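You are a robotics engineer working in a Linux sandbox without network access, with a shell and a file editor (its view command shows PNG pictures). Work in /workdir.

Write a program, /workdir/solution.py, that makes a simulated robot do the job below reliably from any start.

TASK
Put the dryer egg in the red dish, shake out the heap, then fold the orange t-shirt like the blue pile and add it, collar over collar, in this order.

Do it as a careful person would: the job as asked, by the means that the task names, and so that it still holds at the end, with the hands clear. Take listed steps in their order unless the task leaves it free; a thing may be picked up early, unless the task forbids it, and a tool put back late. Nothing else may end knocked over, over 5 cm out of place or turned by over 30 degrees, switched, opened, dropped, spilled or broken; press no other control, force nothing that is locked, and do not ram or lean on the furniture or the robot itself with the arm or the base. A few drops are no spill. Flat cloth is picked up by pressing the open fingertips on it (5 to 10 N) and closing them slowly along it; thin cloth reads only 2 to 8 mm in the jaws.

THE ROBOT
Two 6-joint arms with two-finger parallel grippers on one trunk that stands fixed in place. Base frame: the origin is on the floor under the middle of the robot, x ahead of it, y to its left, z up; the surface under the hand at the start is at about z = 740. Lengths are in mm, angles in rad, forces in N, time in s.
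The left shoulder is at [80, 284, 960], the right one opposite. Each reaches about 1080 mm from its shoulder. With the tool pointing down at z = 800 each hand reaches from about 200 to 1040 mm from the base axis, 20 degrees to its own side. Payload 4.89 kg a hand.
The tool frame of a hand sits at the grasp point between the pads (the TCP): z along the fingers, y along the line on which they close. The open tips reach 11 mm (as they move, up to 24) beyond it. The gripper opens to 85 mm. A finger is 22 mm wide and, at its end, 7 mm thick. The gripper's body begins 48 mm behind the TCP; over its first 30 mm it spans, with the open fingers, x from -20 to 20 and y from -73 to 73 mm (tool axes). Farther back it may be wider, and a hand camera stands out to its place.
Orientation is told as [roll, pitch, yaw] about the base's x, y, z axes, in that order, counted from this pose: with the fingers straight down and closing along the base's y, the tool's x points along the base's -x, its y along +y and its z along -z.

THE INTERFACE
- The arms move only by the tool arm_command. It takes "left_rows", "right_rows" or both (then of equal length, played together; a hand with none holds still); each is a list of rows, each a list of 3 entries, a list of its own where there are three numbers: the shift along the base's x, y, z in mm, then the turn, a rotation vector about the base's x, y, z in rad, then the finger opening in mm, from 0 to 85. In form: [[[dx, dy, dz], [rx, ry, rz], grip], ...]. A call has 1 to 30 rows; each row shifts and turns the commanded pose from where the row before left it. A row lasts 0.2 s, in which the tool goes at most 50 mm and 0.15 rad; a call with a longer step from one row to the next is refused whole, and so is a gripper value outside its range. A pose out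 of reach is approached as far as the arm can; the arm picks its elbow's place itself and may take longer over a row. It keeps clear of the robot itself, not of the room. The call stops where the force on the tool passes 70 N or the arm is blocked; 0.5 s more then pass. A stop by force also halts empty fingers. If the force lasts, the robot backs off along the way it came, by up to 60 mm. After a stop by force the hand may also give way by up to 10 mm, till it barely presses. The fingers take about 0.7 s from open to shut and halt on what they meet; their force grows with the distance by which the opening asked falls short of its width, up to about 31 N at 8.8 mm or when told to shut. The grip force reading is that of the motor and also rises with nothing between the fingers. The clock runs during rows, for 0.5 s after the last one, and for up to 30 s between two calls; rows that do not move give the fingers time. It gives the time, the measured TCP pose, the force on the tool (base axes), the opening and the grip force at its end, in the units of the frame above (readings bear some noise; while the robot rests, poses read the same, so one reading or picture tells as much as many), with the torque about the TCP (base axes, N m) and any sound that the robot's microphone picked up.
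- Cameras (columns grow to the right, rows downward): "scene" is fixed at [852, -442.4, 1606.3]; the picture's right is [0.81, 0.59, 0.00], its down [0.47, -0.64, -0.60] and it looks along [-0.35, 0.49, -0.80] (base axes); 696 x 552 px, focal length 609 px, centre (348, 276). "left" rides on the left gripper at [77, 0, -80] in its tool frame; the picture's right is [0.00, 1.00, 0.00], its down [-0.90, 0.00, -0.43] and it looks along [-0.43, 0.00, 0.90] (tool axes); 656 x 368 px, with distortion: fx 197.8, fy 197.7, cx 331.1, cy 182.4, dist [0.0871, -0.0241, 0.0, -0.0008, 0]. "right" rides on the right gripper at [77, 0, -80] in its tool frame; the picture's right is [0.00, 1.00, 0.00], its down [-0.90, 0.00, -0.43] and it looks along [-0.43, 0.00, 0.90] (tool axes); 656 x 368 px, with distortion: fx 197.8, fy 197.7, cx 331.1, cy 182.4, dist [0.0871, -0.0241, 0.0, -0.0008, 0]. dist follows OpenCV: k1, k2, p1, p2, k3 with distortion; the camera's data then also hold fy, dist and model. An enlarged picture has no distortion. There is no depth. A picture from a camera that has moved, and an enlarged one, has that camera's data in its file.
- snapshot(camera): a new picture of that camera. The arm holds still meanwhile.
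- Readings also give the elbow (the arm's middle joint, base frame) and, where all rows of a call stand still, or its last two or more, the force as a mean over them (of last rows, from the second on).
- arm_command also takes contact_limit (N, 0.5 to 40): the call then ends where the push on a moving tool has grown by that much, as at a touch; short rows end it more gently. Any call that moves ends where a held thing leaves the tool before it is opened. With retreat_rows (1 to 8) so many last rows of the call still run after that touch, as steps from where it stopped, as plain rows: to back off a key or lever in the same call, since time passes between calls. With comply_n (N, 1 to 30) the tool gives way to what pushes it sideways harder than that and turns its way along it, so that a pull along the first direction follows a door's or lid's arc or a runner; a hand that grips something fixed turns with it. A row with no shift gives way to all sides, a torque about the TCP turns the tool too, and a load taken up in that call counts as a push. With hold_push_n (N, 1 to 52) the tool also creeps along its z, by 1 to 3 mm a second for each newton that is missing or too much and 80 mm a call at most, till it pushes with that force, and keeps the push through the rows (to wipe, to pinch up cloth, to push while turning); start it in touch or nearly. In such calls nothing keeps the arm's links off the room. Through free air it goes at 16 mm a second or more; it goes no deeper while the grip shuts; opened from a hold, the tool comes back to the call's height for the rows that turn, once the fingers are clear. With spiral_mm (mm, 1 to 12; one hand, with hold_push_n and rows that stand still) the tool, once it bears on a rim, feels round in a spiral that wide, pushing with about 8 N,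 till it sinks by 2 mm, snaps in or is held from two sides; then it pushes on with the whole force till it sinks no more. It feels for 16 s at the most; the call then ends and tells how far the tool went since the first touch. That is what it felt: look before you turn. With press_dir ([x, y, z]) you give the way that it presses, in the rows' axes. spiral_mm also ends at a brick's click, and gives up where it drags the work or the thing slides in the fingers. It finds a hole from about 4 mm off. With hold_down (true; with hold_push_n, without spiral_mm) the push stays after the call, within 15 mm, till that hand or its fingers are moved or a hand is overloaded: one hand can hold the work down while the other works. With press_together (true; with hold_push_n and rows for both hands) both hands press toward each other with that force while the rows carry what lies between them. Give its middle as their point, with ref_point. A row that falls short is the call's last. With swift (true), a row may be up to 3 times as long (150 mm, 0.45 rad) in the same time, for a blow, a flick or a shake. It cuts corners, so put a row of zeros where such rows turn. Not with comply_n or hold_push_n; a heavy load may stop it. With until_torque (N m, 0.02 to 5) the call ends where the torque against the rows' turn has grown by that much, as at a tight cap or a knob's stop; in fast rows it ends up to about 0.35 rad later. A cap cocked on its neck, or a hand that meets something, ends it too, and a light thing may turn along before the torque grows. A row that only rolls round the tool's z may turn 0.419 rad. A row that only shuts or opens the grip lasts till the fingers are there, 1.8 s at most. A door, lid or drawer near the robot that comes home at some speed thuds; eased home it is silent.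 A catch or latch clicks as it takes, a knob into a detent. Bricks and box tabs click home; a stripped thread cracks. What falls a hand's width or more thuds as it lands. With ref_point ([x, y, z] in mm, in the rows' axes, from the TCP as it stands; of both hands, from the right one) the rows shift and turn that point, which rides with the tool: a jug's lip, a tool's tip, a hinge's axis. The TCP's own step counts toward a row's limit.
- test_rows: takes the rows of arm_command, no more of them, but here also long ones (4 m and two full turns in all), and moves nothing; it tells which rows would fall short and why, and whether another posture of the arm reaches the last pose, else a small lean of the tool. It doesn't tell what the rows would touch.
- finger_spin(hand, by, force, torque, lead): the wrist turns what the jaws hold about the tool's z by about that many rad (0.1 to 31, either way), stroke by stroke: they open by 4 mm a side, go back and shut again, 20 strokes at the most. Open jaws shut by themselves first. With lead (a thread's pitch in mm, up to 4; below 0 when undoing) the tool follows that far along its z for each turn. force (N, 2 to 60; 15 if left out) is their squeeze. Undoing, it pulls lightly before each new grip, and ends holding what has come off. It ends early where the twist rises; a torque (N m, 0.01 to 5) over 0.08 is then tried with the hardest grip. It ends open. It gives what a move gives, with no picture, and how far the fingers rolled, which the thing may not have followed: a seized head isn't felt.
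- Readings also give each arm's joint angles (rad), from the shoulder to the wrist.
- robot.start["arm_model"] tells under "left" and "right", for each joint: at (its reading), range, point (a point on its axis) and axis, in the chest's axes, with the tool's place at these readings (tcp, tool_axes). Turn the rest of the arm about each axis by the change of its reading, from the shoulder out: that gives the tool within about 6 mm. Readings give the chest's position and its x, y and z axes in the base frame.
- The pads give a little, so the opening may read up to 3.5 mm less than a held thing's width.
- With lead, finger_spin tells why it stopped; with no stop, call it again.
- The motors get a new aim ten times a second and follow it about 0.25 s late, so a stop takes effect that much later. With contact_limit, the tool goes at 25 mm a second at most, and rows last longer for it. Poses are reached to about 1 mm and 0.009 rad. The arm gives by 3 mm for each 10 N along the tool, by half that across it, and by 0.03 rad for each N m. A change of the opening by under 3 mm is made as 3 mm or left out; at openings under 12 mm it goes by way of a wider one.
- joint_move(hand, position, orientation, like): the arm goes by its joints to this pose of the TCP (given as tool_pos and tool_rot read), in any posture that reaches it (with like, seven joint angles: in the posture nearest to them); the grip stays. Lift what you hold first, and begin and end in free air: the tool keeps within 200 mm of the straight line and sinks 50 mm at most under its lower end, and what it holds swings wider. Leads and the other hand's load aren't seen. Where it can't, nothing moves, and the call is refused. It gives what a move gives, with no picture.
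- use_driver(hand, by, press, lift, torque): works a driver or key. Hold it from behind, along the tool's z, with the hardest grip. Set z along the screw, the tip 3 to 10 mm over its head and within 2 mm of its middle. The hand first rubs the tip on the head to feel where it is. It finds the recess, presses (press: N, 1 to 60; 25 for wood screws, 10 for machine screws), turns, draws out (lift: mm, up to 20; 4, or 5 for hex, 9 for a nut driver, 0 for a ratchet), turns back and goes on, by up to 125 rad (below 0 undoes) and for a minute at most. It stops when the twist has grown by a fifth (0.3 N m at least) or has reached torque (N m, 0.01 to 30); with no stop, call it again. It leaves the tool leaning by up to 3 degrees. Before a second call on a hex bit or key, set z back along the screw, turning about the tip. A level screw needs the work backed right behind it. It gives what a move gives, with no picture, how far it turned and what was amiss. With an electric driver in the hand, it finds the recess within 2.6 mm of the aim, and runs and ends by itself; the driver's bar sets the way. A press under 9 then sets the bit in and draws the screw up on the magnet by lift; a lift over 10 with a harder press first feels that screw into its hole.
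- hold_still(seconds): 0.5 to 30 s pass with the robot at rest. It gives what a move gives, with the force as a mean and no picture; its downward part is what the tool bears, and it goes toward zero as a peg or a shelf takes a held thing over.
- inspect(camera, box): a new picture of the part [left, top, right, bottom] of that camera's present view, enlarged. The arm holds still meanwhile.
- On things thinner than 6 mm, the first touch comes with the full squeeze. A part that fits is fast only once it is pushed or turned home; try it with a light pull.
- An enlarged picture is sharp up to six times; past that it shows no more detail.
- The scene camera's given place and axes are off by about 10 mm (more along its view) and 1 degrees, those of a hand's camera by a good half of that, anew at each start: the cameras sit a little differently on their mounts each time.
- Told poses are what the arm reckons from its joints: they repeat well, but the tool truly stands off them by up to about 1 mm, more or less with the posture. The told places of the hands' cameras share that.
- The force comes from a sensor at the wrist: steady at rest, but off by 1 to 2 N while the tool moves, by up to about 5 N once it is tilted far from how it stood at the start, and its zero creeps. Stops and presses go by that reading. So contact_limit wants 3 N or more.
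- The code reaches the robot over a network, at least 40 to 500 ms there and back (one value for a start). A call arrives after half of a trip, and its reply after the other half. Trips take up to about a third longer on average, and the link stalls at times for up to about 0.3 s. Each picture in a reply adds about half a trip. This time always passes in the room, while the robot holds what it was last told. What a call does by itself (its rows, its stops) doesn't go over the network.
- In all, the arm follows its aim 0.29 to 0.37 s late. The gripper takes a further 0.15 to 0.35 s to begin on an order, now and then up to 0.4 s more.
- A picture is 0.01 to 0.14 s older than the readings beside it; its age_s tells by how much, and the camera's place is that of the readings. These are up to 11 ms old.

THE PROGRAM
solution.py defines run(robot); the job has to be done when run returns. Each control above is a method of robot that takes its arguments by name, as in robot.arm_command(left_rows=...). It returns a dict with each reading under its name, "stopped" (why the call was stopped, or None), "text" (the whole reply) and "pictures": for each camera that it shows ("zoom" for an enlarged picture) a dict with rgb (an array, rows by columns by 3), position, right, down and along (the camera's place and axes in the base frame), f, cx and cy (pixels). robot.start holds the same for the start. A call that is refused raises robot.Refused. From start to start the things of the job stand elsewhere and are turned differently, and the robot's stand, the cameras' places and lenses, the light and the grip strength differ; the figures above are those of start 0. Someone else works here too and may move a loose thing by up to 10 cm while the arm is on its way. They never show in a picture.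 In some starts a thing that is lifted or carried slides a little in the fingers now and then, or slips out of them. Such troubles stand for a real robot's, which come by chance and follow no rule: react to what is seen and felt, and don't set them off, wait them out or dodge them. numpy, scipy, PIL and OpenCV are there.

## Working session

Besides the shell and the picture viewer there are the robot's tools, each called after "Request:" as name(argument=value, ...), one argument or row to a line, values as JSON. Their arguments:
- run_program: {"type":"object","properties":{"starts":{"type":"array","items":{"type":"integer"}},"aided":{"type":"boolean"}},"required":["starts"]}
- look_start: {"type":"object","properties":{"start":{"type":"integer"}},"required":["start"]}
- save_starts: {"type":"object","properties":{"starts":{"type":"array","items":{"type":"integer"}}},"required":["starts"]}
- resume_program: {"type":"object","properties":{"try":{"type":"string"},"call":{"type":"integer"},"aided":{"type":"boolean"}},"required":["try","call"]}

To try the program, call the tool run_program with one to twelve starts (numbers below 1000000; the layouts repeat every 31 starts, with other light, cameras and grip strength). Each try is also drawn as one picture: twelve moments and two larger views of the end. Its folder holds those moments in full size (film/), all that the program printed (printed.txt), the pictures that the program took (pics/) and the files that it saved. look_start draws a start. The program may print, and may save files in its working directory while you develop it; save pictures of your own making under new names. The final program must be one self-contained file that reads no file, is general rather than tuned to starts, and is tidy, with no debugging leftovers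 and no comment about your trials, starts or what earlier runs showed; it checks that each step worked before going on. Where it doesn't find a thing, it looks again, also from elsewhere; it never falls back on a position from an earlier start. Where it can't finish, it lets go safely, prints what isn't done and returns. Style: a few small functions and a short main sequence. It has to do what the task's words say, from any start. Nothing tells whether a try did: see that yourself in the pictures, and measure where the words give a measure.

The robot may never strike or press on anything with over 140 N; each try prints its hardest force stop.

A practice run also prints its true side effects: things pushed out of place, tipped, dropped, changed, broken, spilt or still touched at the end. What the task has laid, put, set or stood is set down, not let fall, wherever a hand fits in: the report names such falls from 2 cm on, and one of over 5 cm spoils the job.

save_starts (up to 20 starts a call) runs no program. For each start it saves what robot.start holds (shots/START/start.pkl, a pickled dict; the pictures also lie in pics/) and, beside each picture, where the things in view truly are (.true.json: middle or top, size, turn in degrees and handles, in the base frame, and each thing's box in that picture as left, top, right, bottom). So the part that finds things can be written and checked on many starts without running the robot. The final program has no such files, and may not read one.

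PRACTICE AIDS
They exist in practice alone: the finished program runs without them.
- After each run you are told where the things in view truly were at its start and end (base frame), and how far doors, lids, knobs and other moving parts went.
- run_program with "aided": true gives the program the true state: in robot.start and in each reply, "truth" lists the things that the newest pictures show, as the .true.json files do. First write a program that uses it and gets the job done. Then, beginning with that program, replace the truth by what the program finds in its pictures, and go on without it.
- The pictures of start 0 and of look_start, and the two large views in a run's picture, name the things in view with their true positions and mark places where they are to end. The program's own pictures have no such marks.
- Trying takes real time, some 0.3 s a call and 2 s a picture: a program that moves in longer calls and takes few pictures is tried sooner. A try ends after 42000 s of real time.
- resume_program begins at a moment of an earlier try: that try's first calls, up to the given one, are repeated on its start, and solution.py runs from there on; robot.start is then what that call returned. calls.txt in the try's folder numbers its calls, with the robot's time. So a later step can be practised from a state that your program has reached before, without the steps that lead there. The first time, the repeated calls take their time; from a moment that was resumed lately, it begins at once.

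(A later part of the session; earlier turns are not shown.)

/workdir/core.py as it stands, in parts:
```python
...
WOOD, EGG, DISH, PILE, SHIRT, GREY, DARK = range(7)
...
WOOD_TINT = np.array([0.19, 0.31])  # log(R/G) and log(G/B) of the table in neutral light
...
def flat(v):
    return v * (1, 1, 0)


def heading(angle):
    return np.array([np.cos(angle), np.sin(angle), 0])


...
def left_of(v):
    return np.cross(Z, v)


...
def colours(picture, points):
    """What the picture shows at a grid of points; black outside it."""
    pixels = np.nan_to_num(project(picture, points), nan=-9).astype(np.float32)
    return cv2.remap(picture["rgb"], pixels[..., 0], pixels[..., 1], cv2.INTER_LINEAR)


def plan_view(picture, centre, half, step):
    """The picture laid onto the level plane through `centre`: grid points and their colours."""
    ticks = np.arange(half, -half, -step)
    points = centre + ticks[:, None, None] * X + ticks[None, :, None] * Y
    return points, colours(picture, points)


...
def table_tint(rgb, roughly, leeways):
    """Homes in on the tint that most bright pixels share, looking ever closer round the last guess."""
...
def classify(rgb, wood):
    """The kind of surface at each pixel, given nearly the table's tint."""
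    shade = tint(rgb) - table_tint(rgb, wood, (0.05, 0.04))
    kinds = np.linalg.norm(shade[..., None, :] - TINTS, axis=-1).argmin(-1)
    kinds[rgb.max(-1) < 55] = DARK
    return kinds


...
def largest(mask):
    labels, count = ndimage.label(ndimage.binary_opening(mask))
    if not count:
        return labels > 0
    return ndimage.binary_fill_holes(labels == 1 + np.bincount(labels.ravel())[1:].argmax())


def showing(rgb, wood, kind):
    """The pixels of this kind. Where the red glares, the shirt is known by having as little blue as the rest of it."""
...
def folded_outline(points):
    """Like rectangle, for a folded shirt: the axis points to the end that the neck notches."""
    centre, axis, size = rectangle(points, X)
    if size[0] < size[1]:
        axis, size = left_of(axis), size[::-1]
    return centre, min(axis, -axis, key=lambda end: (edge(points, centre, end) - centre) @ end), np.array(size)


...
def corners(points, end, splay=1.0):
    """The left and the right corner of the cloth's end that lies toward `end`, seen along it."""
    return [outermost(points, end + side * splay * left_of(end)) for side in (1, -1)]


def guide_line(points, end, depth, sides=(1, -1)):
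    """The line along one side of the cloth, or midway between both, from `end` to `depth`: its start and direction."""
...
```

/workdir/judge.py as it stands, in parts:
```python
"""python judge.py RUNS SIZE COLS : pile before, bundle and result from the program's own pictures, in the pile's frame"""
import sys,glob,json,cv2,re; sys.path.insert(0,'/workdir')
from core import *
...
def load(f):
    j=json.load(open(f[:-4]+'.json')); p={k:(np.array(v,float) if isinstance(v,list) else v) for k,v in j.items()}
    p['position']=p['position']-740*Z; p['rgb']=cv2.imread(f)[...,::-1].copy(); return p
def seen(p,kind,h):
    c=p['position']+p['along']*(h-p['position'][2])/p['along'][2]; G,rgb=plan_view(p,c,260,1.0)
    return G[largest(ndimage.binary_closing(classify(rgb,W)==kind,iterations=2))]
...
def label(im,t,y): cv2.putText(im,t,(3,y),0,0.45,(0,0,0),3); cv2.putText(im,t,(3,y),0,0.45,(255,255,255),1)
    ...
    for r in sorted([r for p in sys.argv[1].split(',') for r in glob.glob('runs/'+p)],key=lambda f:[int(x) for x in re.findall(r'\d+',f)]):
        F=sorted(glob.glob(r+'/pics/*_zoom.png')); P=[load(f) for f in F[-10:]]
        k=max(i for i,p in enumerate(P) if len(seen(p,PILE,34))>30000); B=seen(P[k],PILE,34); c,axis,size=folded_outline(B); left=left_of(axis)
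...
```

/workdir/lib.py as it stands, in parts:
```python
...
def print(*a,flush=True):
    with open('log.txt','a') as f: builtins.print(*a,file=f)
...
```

```bash
cd /workdir && cat > tmp/neckstat.py <<'E'
import sys,glob,re; sys.path.insert(0,'/workdir')
from judge import *
def seen2(p,h):
    c=p['position']+p['along']*(h-p['position'][2])/p['along'][2]; G,rgb=plan_view(p,c,420,1.5)
    return flat(G[largest(ndimage.binary_closing(classify(rgb,W)==SHIRT,iterations=2))])
import pickle
out=[]
for r in sorted([r for p in sys.argv[1].split(',') for r in glob.glob('runs/'+p)]):
    try:
        A=sorted(glob.glob(r+'/pics/*_zoom.png')); ah=heading(np.pi/4) if int(r.split('start')[1])%31==1 else X
        P=[load(f) for f in A[10:]]; row=[]
        Wd=None
        for f,p in zip(A[10:],P):
            if p['position'][2]<480: continue
            c=seen2(p,4)
            if len(c)<1000 or np.ptp(c@left_of(ah))<430 or np.ptp(c@ah)<390: continue
            hem,axis=guide_line(c,ah,200); tips=corners(c,-axis,0.17)
            row.append((f,np.linalg.norm(np.subtract(*tips)),np.mean(tips,0),axis))
        Z_=[load(f) for f in A[-10:]]
        kk=max(i for i,p in enumerate(Z_) if len(seen(p,PILE,34))>30000); size=folded_outline(seen(Z_[kk],PILE,34))[2]
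        print(r[5:],'W%.0f'%size[1],[(x[0][-12:-9],round(x[1])) for x in row],'%.2f'%(row[-1][1]/size[1]),flush=True); out.append((r,size,row))
    except Exception as e: print(r,'ERR',e)
pickle.dump(out,open(sys.argv[2],'wb'))
E
(python tmp/neckstat.py '062_*,063_*,064_*,065_*' tmp/n1.pkl > tmp/n1.txt &  python tmp/neckstat.py '066_*,067_*,068_*,070_*' tmp/n2.pkl > tmp/n2.txt; wait); cat tmp/n1.txt tmp/n2.txt | sort -k99 | awk '{print $NF, $0}' | sort -n | cut -d' ' -f2- | head -100
```

```text
063_start518 W175 [('093', 0), ('105', 2), ('112', 2), ('114', 0), ('116', 2), ('118', 0)] 0.00
runs/067_start590 ERR max() iterable argument is empty
runs/068_start590 ERR max() iterable argument is empty
runs/068_start598 ERR max() iterable argument is empty
068_start600 W181 [('099', 118), ('111', 2), ('113', 0), ('120', 2), ('122', 0), ('124', 3), ('126', 2)] 0.01
065_start536 W179 [('096', 7), ('107', 68), ('113', 68), ('116', 68), ('118', 68), ('120', 67)] 0.37
065_start538 W180 [('095', 3), ('107', 74), ('114', 74), ('116', 75), ('118', 73), ('120', 75)] 0.42
070_start570 W180 [('099', 16), ('110', 80), ('112', 81), ('114', 80)] 0.44
070_start572 W177 [('097', 54), ('108', 63), ('115', 42), ('117', 80), ('119', 62), ('121', 81)] 0.46
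070_start567 W174 [('098', 245), ('109', 81), ('111', 81)] 0.47
062_start500 W178 [('099', 0), ('109', 84), ('112', 86), ('114', 86)] 0.48
063_start519 W177 [('097', 3), ('109', 84), ('111', 86), ('113', 85)] 0.48
068_start592 W179 [('100', 70), ('112', 87), ('114', 86)] 0.48
066_start552 W185 [('097', 80), ('108', 92), ('111', 93)] 0.50
062_start501 W173 [('100', 57), ('112', 86), ('114', 88)] 0.51
065_start542 W177 [('098', 0), ('110', 90), ('113', 91), ('115', 90)] 0.51
062_start511 W179 [('095', 48), ('106', 96), ('109', 95)] 0.53
065_start562 W178 [('097', 2), ('109', 96), ('111', 95)] 0.53
062_start506 W174 [('099', 2), ('110', 96), ('113', 96)] 0.55
062_start508 W174 [('094', 62), ('106', 96), ('108', 96)] 0.55
062_start510 W180 [('097', 67), ('107', 101), ('109', 99)] 0.55
066_start548 W177 [('098', 3), ('109', 97), ('111', 96)] 0.55
068_start601 W174 [('097', 70), ('109', 97), ('111', 96)] 0.55
070_start573 W181 [('097', 64), ('109', 99), ('111', 100)] 0.55
070_start577 W186 [('098', 0), ('109', 102), ('112', 104), ('114', 102)] 0.55
062_start504 W177 [('096', 64), ('109', 101), ('111', 99)] 0.56
062_start505 W178 [('091', 64), ('102', 100), ('104', 99)] 0.56
062_start507 W182 [('096', 2), ('108', 2), ('114', 2), ('117', 2), ('119', 2), ('121', 0), ('135', 104), ('146', 102), ('148', 103)] 0.56
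063_start515 W180 [('098', 2), ('110', 103), ('112', 104), ('114', 101)] 0.56
063_start520 W183 [('097', 61), ('108', 101), ('110', 102)] 0.56
063_start523 W181 [('099', 2), ('111', 102), ('113', 102)] 0.56
064_start528 W182 [('095', 1), ('107', 103), ('109', 102)] 0.56
064_start529 W178 [('095', 63), ('107', 99), ('109', 99)] 0.56
064_start532 W181 [('100', 2), ('111', 104), ('113', 102)] 0.56
065_start539 W178 [('096', 30), ('107', 101), ('110', 100)] 0.56
065_start541 W181 [('098', 72), ('109', 101), ('112', 101)] 0.56
066_start543 W176 [('095', 2), ('107', 98), ('109', 99)] 0.56
066_start544 W179 [('099', 87), ('111', 103), ('113', 101)] 0.56
066_start546 W185 [('099', 99), ('111', 105), ('113', 104)] 0.56
066_start547 W173 [('103', 0), ('114', 96), ('116', 96), ('118', 96)] 0.56
067_start561 W181 [('097', 73), ('109', 102), ('111', 102)] 0.56
067_start564 W178 [('094', 71), ('104', 102), ('107', 101)] 0.56
067_start565 W173 [('098', 2), ('110', 96), ('112', 96), ('114', 97)] 0.56
067_start591 W181 [('095', 2), ('106', 104), ('108', 102)] 0.56
068_start593 W175 [('099', 2), ('111', 98), ('113', 99), ('115', 98), ('117', 98)] 0.56
068_start599 W176 [('091', 3), ('101', 99), ('103', 98)] 0.56
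068_start621 W183 [('098', 40), ('109', 104), ('111', 102)] 0.56
070_start578 W180 [('098', 2), ('110', 103), ('112', 101)] 0.56
062_start503 W181 [('098', 77), ('108', 104), ('110', 104)] 0.57
063_start512 W179 [('098', 74), ('109', 102), ('112', 102)] 0.57
063_start514 W177 [('096', 2), ('108', 101), ('110', 101)] 0.57
063_start517 W178 [('093', 86), ('105', 102), ('107', 102)] 0.57
063_start521 W176 [('095', 48), ('107', 101), ('109', 101)] 0.57
063_start522 W174 [('096', 75), ('108', 101), ('110', 99)] 0.57
064_start526 W181 [('100', 2), ('112', 101), ('114', 103)] 0.57
064_start534 W180 [('096', 37), ('107', 102), ('109', 103), ('112', 101), ('114', 102)] 0.57
065_start551 W178 [('098', 3), ('109', 104), ('111', 102)] 0.57
065_start553 W176 [('095', 2), ('107', 99), ('109', 99)] 0.57
066_start545 W178 [('101', 2), ('112', 101), ('114', 101)] 0.57
066_start549 W176 [('093', 59), ('105', 99), ('108', 100)] 0.57
066_start550 W182 [('099', 87), ('111', 104), ('113', 101), ('115', 102), ('118', 104)] 0.57
066_start555 W175 [('098', 2), ('110', 100), ('112', 98), ('114', 99)] 0.57
066_start556 W174 [('096', 89), ('107', 98), ('109', 99)] 0.57
067_start563 W178 [('097', 2), ('109', 99), ('111', 102)] 0.57
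067_start566 W177 [('096', 85), ('108', 102), ('111', 102)] 0.57
067_start583 W181 [('096', 3), ('106', 2), ('113', 2), ('115', 2), ('117', 2), ('132', 101), ('143', 104), ('145', 104)] 0.57
068_start595 W178 [('095', 92), ('106', 101), ('109', 101)] 0.57
068_start596 W186 [('098', 0), ('101', 2), ('111', 42), ('114', 40), ('120', 79), ('123', 41), ('125', 78), ('127', 20), ('129', 59), ('131', 21), ('143', 108), ('146', 107), ('156', 105), ('158', 104), ('160', 105), ('162', 106)] 0.57
068_start597 W175 [('097', 2), ('107', 101), ('110', 99)] 0.57
070_start574 W176 [('097', 54), ('107', 101), ('110', 101)] 0.57
062_start509 W179 [('097', 99), ('108', 103), ('110', 103)] 0.58
063_start513 W177 [('096', 76), ('107', 102), ('110', 102)] 0.58
064_start525 W175 [('093', 81), ('103', 101), ('105', 101)] 0.58
064_start527 W175 [('096', 86), ('108', 101), ('110', 101)] 0.58
064_start530 W178 [('097', 77), ('108', 103), ('111', 104)] 0.58
064_start531 W176 [('093', 2), ('107', 98), ('110', 100), ('112', 99), ('114', 99), ('127', 98), ('137', 102), ('139', 102)] 0.58
064_start535 W182 [('099', 0), ('111', 105), ('113', 105)] 0.58
065_start537 W176 [('096', 2), ('107', 2), ('114', 2), ('116', 0), ('118', 2), ('133', 96), ('144', 104), ('146', 103)] 0.58
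065_start540 W183 [('096', 101), ('108', 106), ('110', 105)] 0.58
065_start559 W181 [('100', 1), ('111', 105), ('114', 105)] 0.58
065_start560 W182 [('093', 39), ('104', 106), ('106', 105)] 0.58
067_start557 W176 [('096', 98), ('108', 103), ('110', 102)] 0.58
067_start558 W179 [('096', 3), ('108', 104), ('110', 104)] 0.58
068_start594 W183 [('100', 0), ('112', 106), ('114', 106), ('116', 106)] 0.58
070_start568 W179 [('093', 62), ('104', 104), ('107', 104)] 0.58
070_start571 W177 [('094', 99), ('105', 104), ('108', 104)] 0.58
070_start575 W176 [('099', 3), ('110', 2), ('117', 2), ('119', 2), ('121', 2), ('123', 0), ('148', 104), ('150', 102)] 0.58
070_start576 W175 [('096', 170), ('107', 103), ('109', 101)] 0.58
062_start502 W179 [('095', 106), ('107', 107), ('109', 106)] 0.59
064_start524 W182 [('095', 102), ('106', 107), ('108', 107)] 0.59
066_start554 W174 [('098', 95), ('110', 103), ('112', 104)] 0.59
070_start569 W177 [('097', 3), ('109', 104), ('111', 104)] 0.59
063_start516 W173 [('095', 80), ('106', 101), ('108', 103)] 0.60
064_start533 W178 [('099', 83), ('109', 105), ('112', 107)] 0.60
```

```bash
cd /workdir && cat > tmp/neckpics.py <<'E'
import sys,pickle; sys.path.insert(0,'/workdir')
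from judge import *
D=pickle.load(open('tmp/n1.pkl','rb'))+pickle.load(open('tmp/n2.pkl','rb'))
want=sys.argv[1].split(','); L=[]
for w in want:
    r,size,row=[d for d in D if d[0].endswith('start'+w)][0]
    for f,n,mid,axis in (row[0],row[1]):
        mid=row[1][2]; axis=row[1][3]
        t=np.linspace(90,-50,210); u=np.linspace(150,-150,450)
        im=colours(load(f),flat(mid)+4*Z+t[:,None,None]*axis+u[None,:,None]*left_of(axis)); label(im,f'{w} {f[-12:-9]} {n:.0f} {n/size[1]:.2f}',14); L.append(im)
while len(L)%4: L.append(L[0]*0)
cv2.imwrite('tmp/v.png',np.vstack([np.hstack(L[i:i+4]) for i in range(0,len(L),4)])[...,::-1])
E
python tmp/neckpics.py 570,567,500,519,592,552,501,542,511,562,506,573,569,568
```

```text
(no output)
```

View /workdir/tmp/v.png

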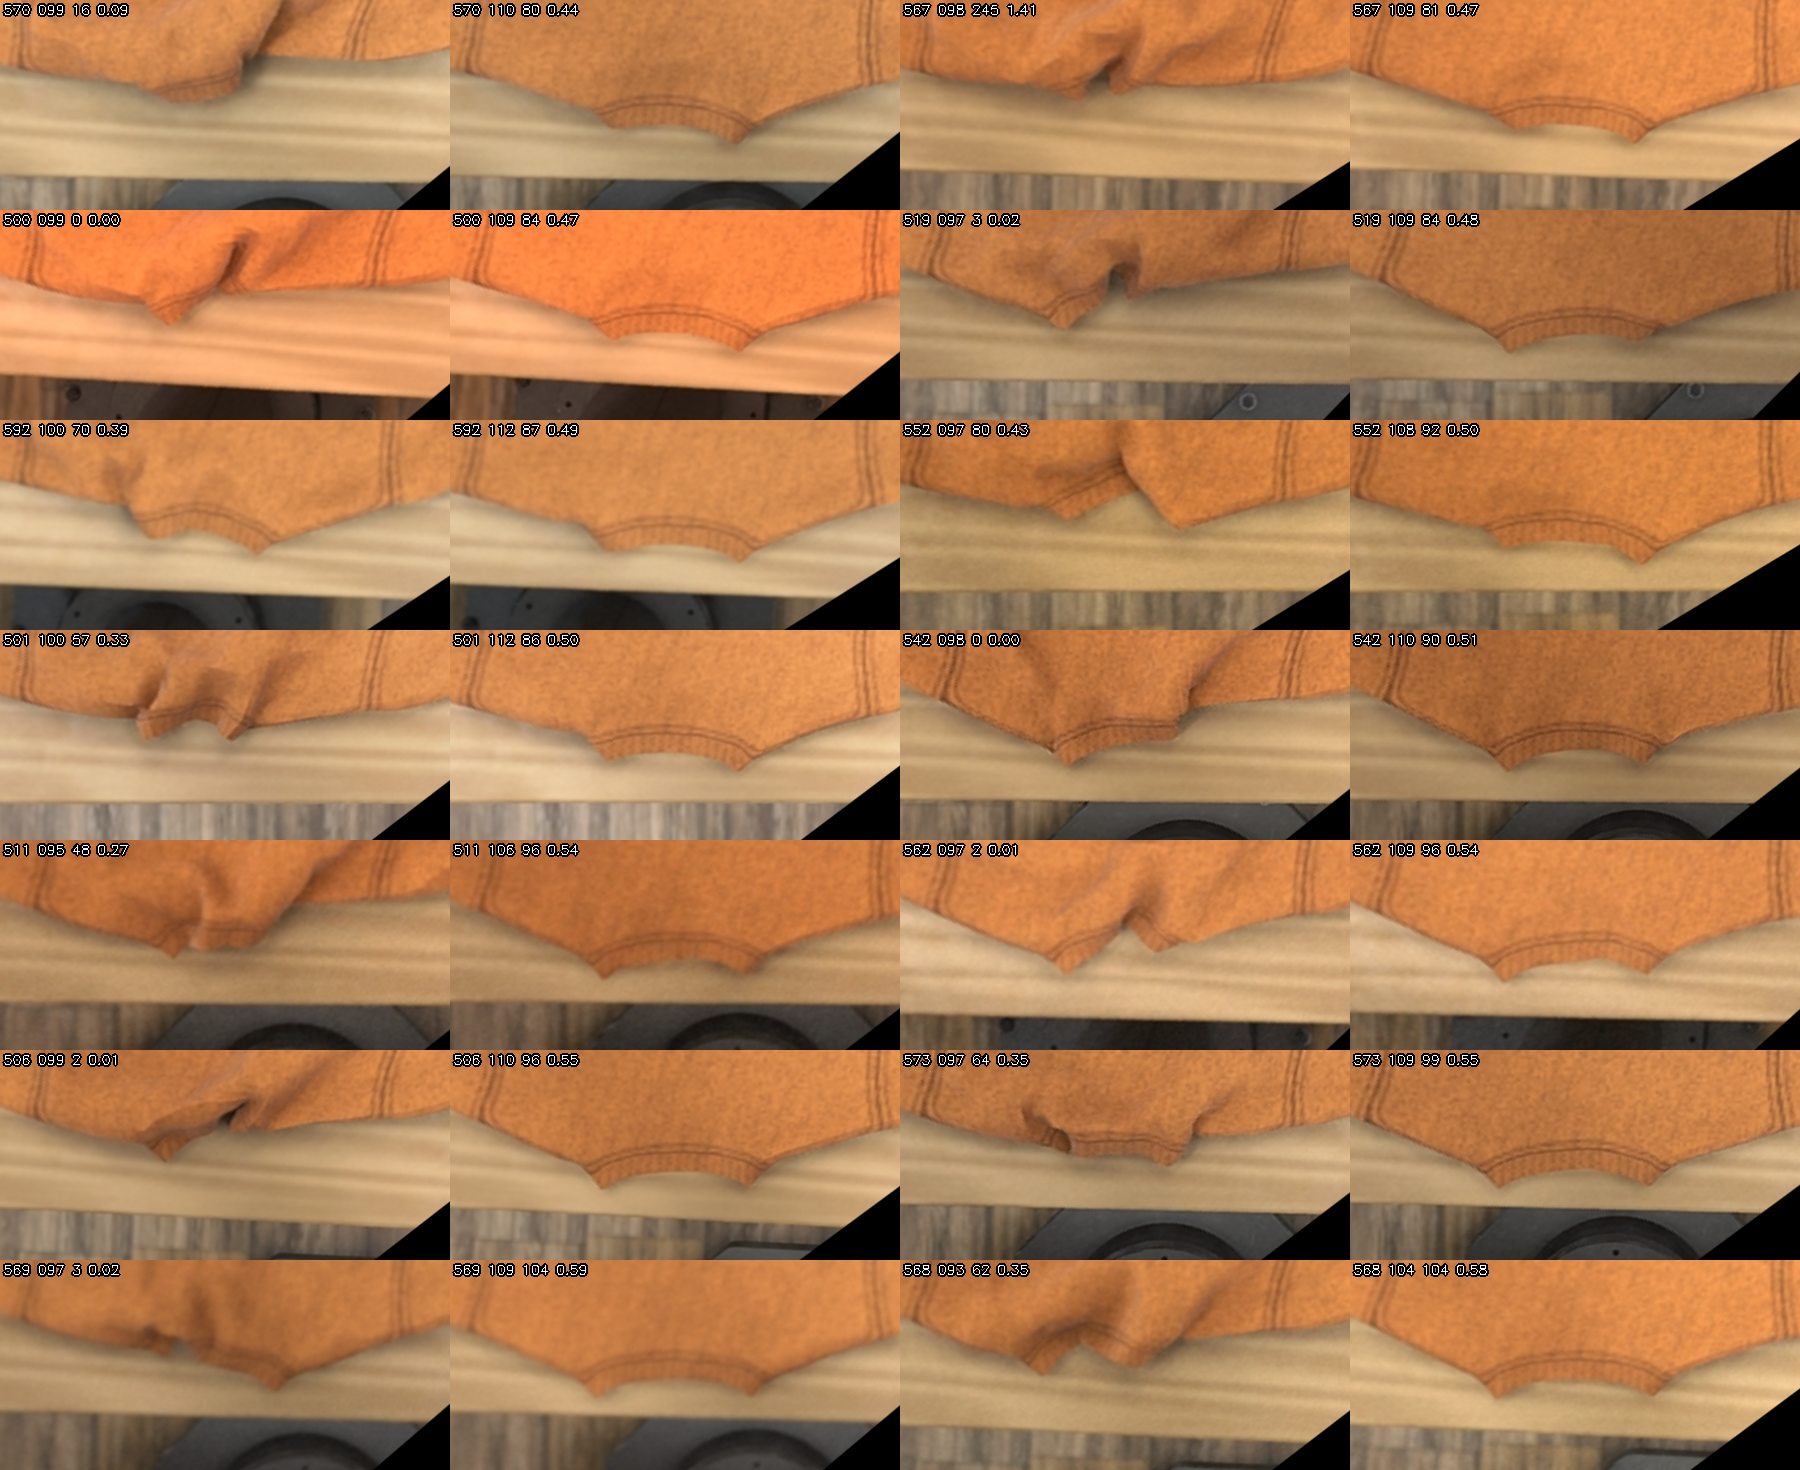

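```bash
cd /workdir && grep -H . runs/06[2-9]_*/printed.txt runs/070_*/printed.txt | cut -c1-150; cat > tmp/neck3.py <<'E'
import sys,glob,re; sys.path.insert(0,'/workdir')
from judge import *
def seen2(p,h):
    c=p['position']+p['along']*(h-p['position'][2])/p['along'][2]; G,rgb=plan_view(p,c,420,1.5)
    return flat(G[largest(ndimage.binary_closing(showing(rgb,W,SHIRT),iterations=2))])
for r in sorted([r for p in sys.argv[1].split(',') for r in glob.glob('runs/'+p)]):
    A=sorted(glob.glob(r+'/pics/*_zoom.png'))[10:]; ah=heading(np.pi/4) if int(r.split('start')[1])%31==1 else X; row=[]
    for f in A:
        p=load(f); c=seen2(p,4)
        if len(c)<1000: continue
        w,l=np.ptp(c@left_of(ah)),np.ptp(c@ah)
        if w<400 or l<340: continue
        hem,axis=guide_line(c,ah,200); tips=corners(c,-axis,0.17)
        row.append('%s:%d(%dx%d)'%(f[-12:-9],np.linalg.norm(np.subtract(*tips)),l,w))
    print(r[5:],*row)
E
python tmp/neck3.py 063_start518,068_start600,065_start536,065_start538,070_start572,070_start575,068_start590
```

```text
runs/062_start500/printed.txt:fold_in_half: the edge could not be lifted
runs/062_start507/printed.txt:spread: the collar is pleated or tucked under
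runs/063_start518/printed.txt:spread: the collar is pleated or tucked under
runs/064_start531/printed.txt:spread: out of reach
runs/065_start536/printed.txt:spread: the collar is pleated or tucked under
runs/065_start537/printed.txt:spread: the collar is pleated or tucked under
runs/065_start538/printed.txt:spread: the collar is pleated or tucked under
runs/067_start583/printed.txt:spread: the collar is pleated or tucked under
runs/067_start590/printed.txt:spread: the shirt does not lie flat
runs/067_start590/printed.txt:spread: out of reach
runs/067_start590/printed.txt:spread: out of reach
runs/067_start590/printed.txt:Not done: shake out the heap; fold the t-shirt; add it to the pile
runs/068_start590/printed.txt:fold_in_half: the shirt is not folded to the pile's size
runs/068_start590/printed.txt:fold_in_half: out of reach
runs/068_start590/printed.txt:fold_in_half: the shirt is too short to be folded over
runs/068_start590/printed.txt:Not done: fold the t-shirt; add it to the pile
runs/068_start596/printed.txt:spread: the collar is pleated or tucked under
runs/068_start598/printed.txt:fold_in_half: stopped in row 4 (left hand): the held thing left the tool; the commanded pose is now the measured one
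runs/068_start598/printed.txt:fold_in_half: the fingers got no cloth
runs/068_start598/printed.txt:fold_in_half: the orange t-shirt was not found
runs/068_start598/printed.txt:Not done: fold the t-shirt; add it to the pile
runs/068_start600/printed.txt:spread: the collar is pleated or tucked under
runs/069_start598/printed.txt:fold_in_half: the edge could not be lifted
runs/069_start598/printed.txt:True
runs/070_start572/printed.txt:spread: the collar is pleated or tucked under
runs/070_start575/printed.txt:spread: the collar is pleated or tucked under
063_start518 093:0(424x466) 105:1(430x481) 112:2(429x471) 114:0(429x481) 116:1(429x481) 118:0(429x481) 132:102(439x417) 143:102(439x418) 145:102(439x418)
065_start536 096:6(414x457) 107:67(418x471) 113:67(420x462) 116:67(418x471) 118:67(418x472) 120:67(420x472) 134:98(438x405) 145:102(439x408) 147:102(438x408)
065_start538 095:3(414x469) 107:73(426x486) 114:74(426x478) 116:74(426x487) 118:72(426x486) 120:75(424x486) 134:103(435x420) 145:103(438x424) 147:103(436x424)
068_start590 103:63(414x471) 114:102(428x480) 116:102(428x483)
068_start600 099:117(417x468) 111:1(433x501) 113:0(432x501) 120:1(435x486) 122:0(433x493) 124:3(433x501) 126:2(433x501) 140:100(447x408) 151:104(444x414) 154:102(444x412)
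070_start572 097:53(429x471) 108:62(433x483) 115:41(432x480) 117:79(432x484) 119:61(432x484) 121:80(432x484) 136:102(433x402) 147:102(433x402) 149:102(435x402)
070_start575 099:3(417x471) 110:1(427x492) 117:1(426x483) 119:2(427x493) 121:1(427x492) 123:0(427x492) 137:102(432x429) 148:103(433x430) 150:102(435x432)
```

```bash
cd /workdir && ls runs/068_start590/pics/*.png | tail -22 | xargs -n1 basename | tr '\n' ' '; cat > tmp/z590.py <<'E'
import sys,glob; sys.path.insert(0,'/workdir')
from judge import *
r='runs/'+sys.argv[1]; A=[f for f in sorted(glob.glob(r+'/pics/*_zoom.png')) if int(f[-12:-9])>=int(sys.argv[2])][:8]; L=[]
c=np.array([float(x) for x in sys.argv[3].split(',')]+[4.])
for f in A:
    p=load(f); G,rgb=plan_view(p,c,330,1.5); m=largest(ndimage.binary_closing(showing(rgb,W,SHIRT),iterations=2))
    im=rgb.copy(); im[m^ndimage.binary_erosion(m)]=(0,0,255); label(im,f[-12:-9],14); L.append(im)
while len(L)%4: L.append(L[0]*0)
cv2.imwrite('tmp/v.png',np.vstack([np.hstack(L[i:i+4]) for i in range(0,len(L),4)])[...,::-1])
E
python - <<'E'
import json,glob
for f in sorted(glob.glob('/workdir/runs/068_start590/pics/*_zoom.json'))[-14:]:
    j=json.load(open(f)); print(f[-13:],j['position'])
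E
```

```text
040_zoom.png 042_zoom.png 045_zoom.png 047_zoom.png 050_zoom.png 052_zoom.png 055_zoom.png 070_zoom.png 087_zoom.png 103_zoom.png 114_zoom.png 116_zoom.png 135_zoom.png 137_zoom.png 139_zoom.png 157_zoom.png 159_zoom.png 167_right.png 173_zoom.png 180_zoom.png 194_zoom.png 197_zoom.png 070_zoom.json [476.1, 101.6, 1223.7]
087_zoom.json [414.4, 87.1, 1323.2]
103_zoom.json [429.4, 90.4, 1304.5]
114_zoom.json [441.8, 113.6, 1303.4]
116_zoom.json [439.5, 105.4, 1303.7]
135_zoom.json [439.3, 104.9, 1304.4]
137_zoom.json [457.8, 77.6, 1304.1]
139_zoom.json [459.6, 79.2, 1304.0]
157_zoom.json [458.4, 78.9, 1303.8]
159_zoom.json [436.7, 114.5, 1306.1]
173_zoom.json [468.5, 199.3, 1153.3]
180_zoom.json [406.4, 70.1, 1306.1]
194_zoom.json [365.4, 93.5, 1337.6]
197_zoom.json [268.4, -35.2, 1337.5]
```

```bash
cd /workdir && python tmp/z590.py 068_start590 103 560,230
```

```text
(no output)
```

View /workdir/tmp/v.png

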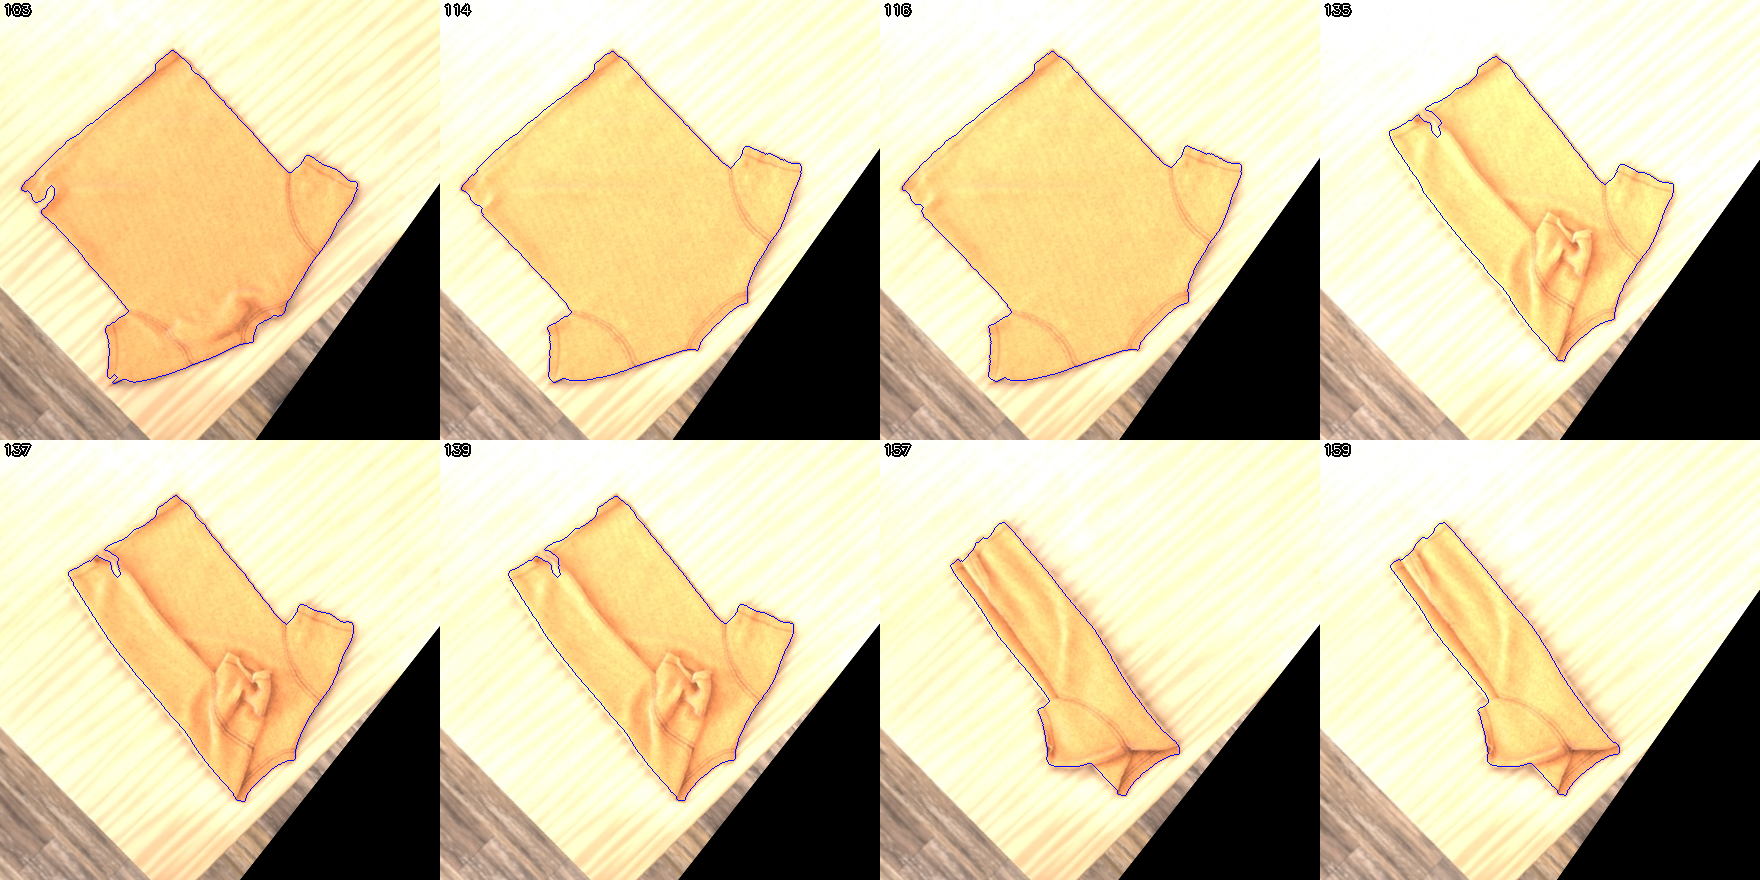

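```bash
cd /workdir && ls runs/068_start590/pics/*.png | head -30 | xargs -n1 basename | tr '\n' ' '; cat > tmp/p590.py <<'E'
import sys,glob; sys.path.insert(0,'/workdir')
from judge import *
r='runs/'+sys.argv[1]; A=sorted(glob.glob(r+'/pics/*.png'))
R=[f for f in A if f.endswith('_right.png')]
print(R[:4])
for f in R[:3]:
    pts,rgb=plan_view(load(f),750*X,1100,5); print(f[-14:],table_tint(rgb,WOOD_TINT,np.geomspace(0.25,0.04,8)))
pts,rgb=plan_view(load(R[1] if R[0][-13:-10]=='000' else R[0]),750*X,1100,5); wood=table_tint(rgb,WOOD_TINT,np.geomspace(0.25,0.04,8))
pal=np.array([(200,170,120),(255,0,255),(255,0,0),(0,0,255),(255,128,0),(128,128,128),(0,0,0)],np.uint8)
L=[]
for f in [f for f in A if 'zoom' in f and 40<=int(f[-12:-9])<=55]:
    p=load(f); c=p['position']+p['along']*(34-p['position'][2])/p['along'][2]; G,rgb=plan_view(p,c,280,1.0); k=classify(rgb,wood)
    m=largest(ndimage.binary_closing(k==PILE,iterations=2))
    if m.sum()>200: print(f[-12:],m.sum(),folded_outline(G[m])[2], 'rgb',np.median(rgb[m],0), 'tt',table_tint(rgb,wood,(0.05,0.04)))
    if m.sum()>5000: L+=[rgb,pal[k]]
while len(L)%4: L.append(L[0]*0)
cv2.imwrite('tmp/v.png',np.vstack([np.hstack(L[i:i+4]) for i in range(0,len(L),4)])[...,::-1])
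E
python tmp/p590.py 068_start590
```

```text
000_left.png 000_right.png 000_scene.png 002_left.png 003_right.png 006_left.png 007_right.png 010_zoom.png 012_zoom.png 025_zoom.png 027_zoom.png 030_zoom.png 032_zoom.png 035_zoom.png 037_zoom.png 040_zoom.png 042_zoom.png 045_zoom.png 047_zoom.png 050_zoom.png 052_zoom.png 055_zoom.png 070_zoom.png 087_zoom.png 103_zoom.png 114_zoom.png 116_zoom.png 135_zoom.png 137_zoom.png 139_zoom.png ['runs/068_start590/pics/000_right.png', 'runs/068_start590/pics/003_right.png', 'runs/068_start590/pics/007_right.png', 'runs/068_start590/pics/167_right.png']
/000_right.png [0.13895015 0.115446  ]
/003_right.png [0.13837072 0.11707884]
/007_right.png [0.12870523 0.10306583]
040_zoom.png 5866 [161.93182988  79.48945349] rgb [134. 175. 248.] tt [0.15661198 0.12279633]
042_zoom.png 6321 [165.43114544  54.88041156] rgb [ 97. 125. 184.] tt [0.13588078 0.11912025]
045_zoom.png 8310 [175.88125403  95.50674588] rgb [128. 170. 241.] tt [0.13594629 0.11573339]
047_zoom.png 5484 [186.87815407  79.75302687] rgb [140. 186. 254.] tt [0.14253862 0.1322218 ]
050_zoom.png 12136 [180.11542821 133.22796772] rgb [145. 191. 254.] tt [0.14094027 0.1334348 ]
```

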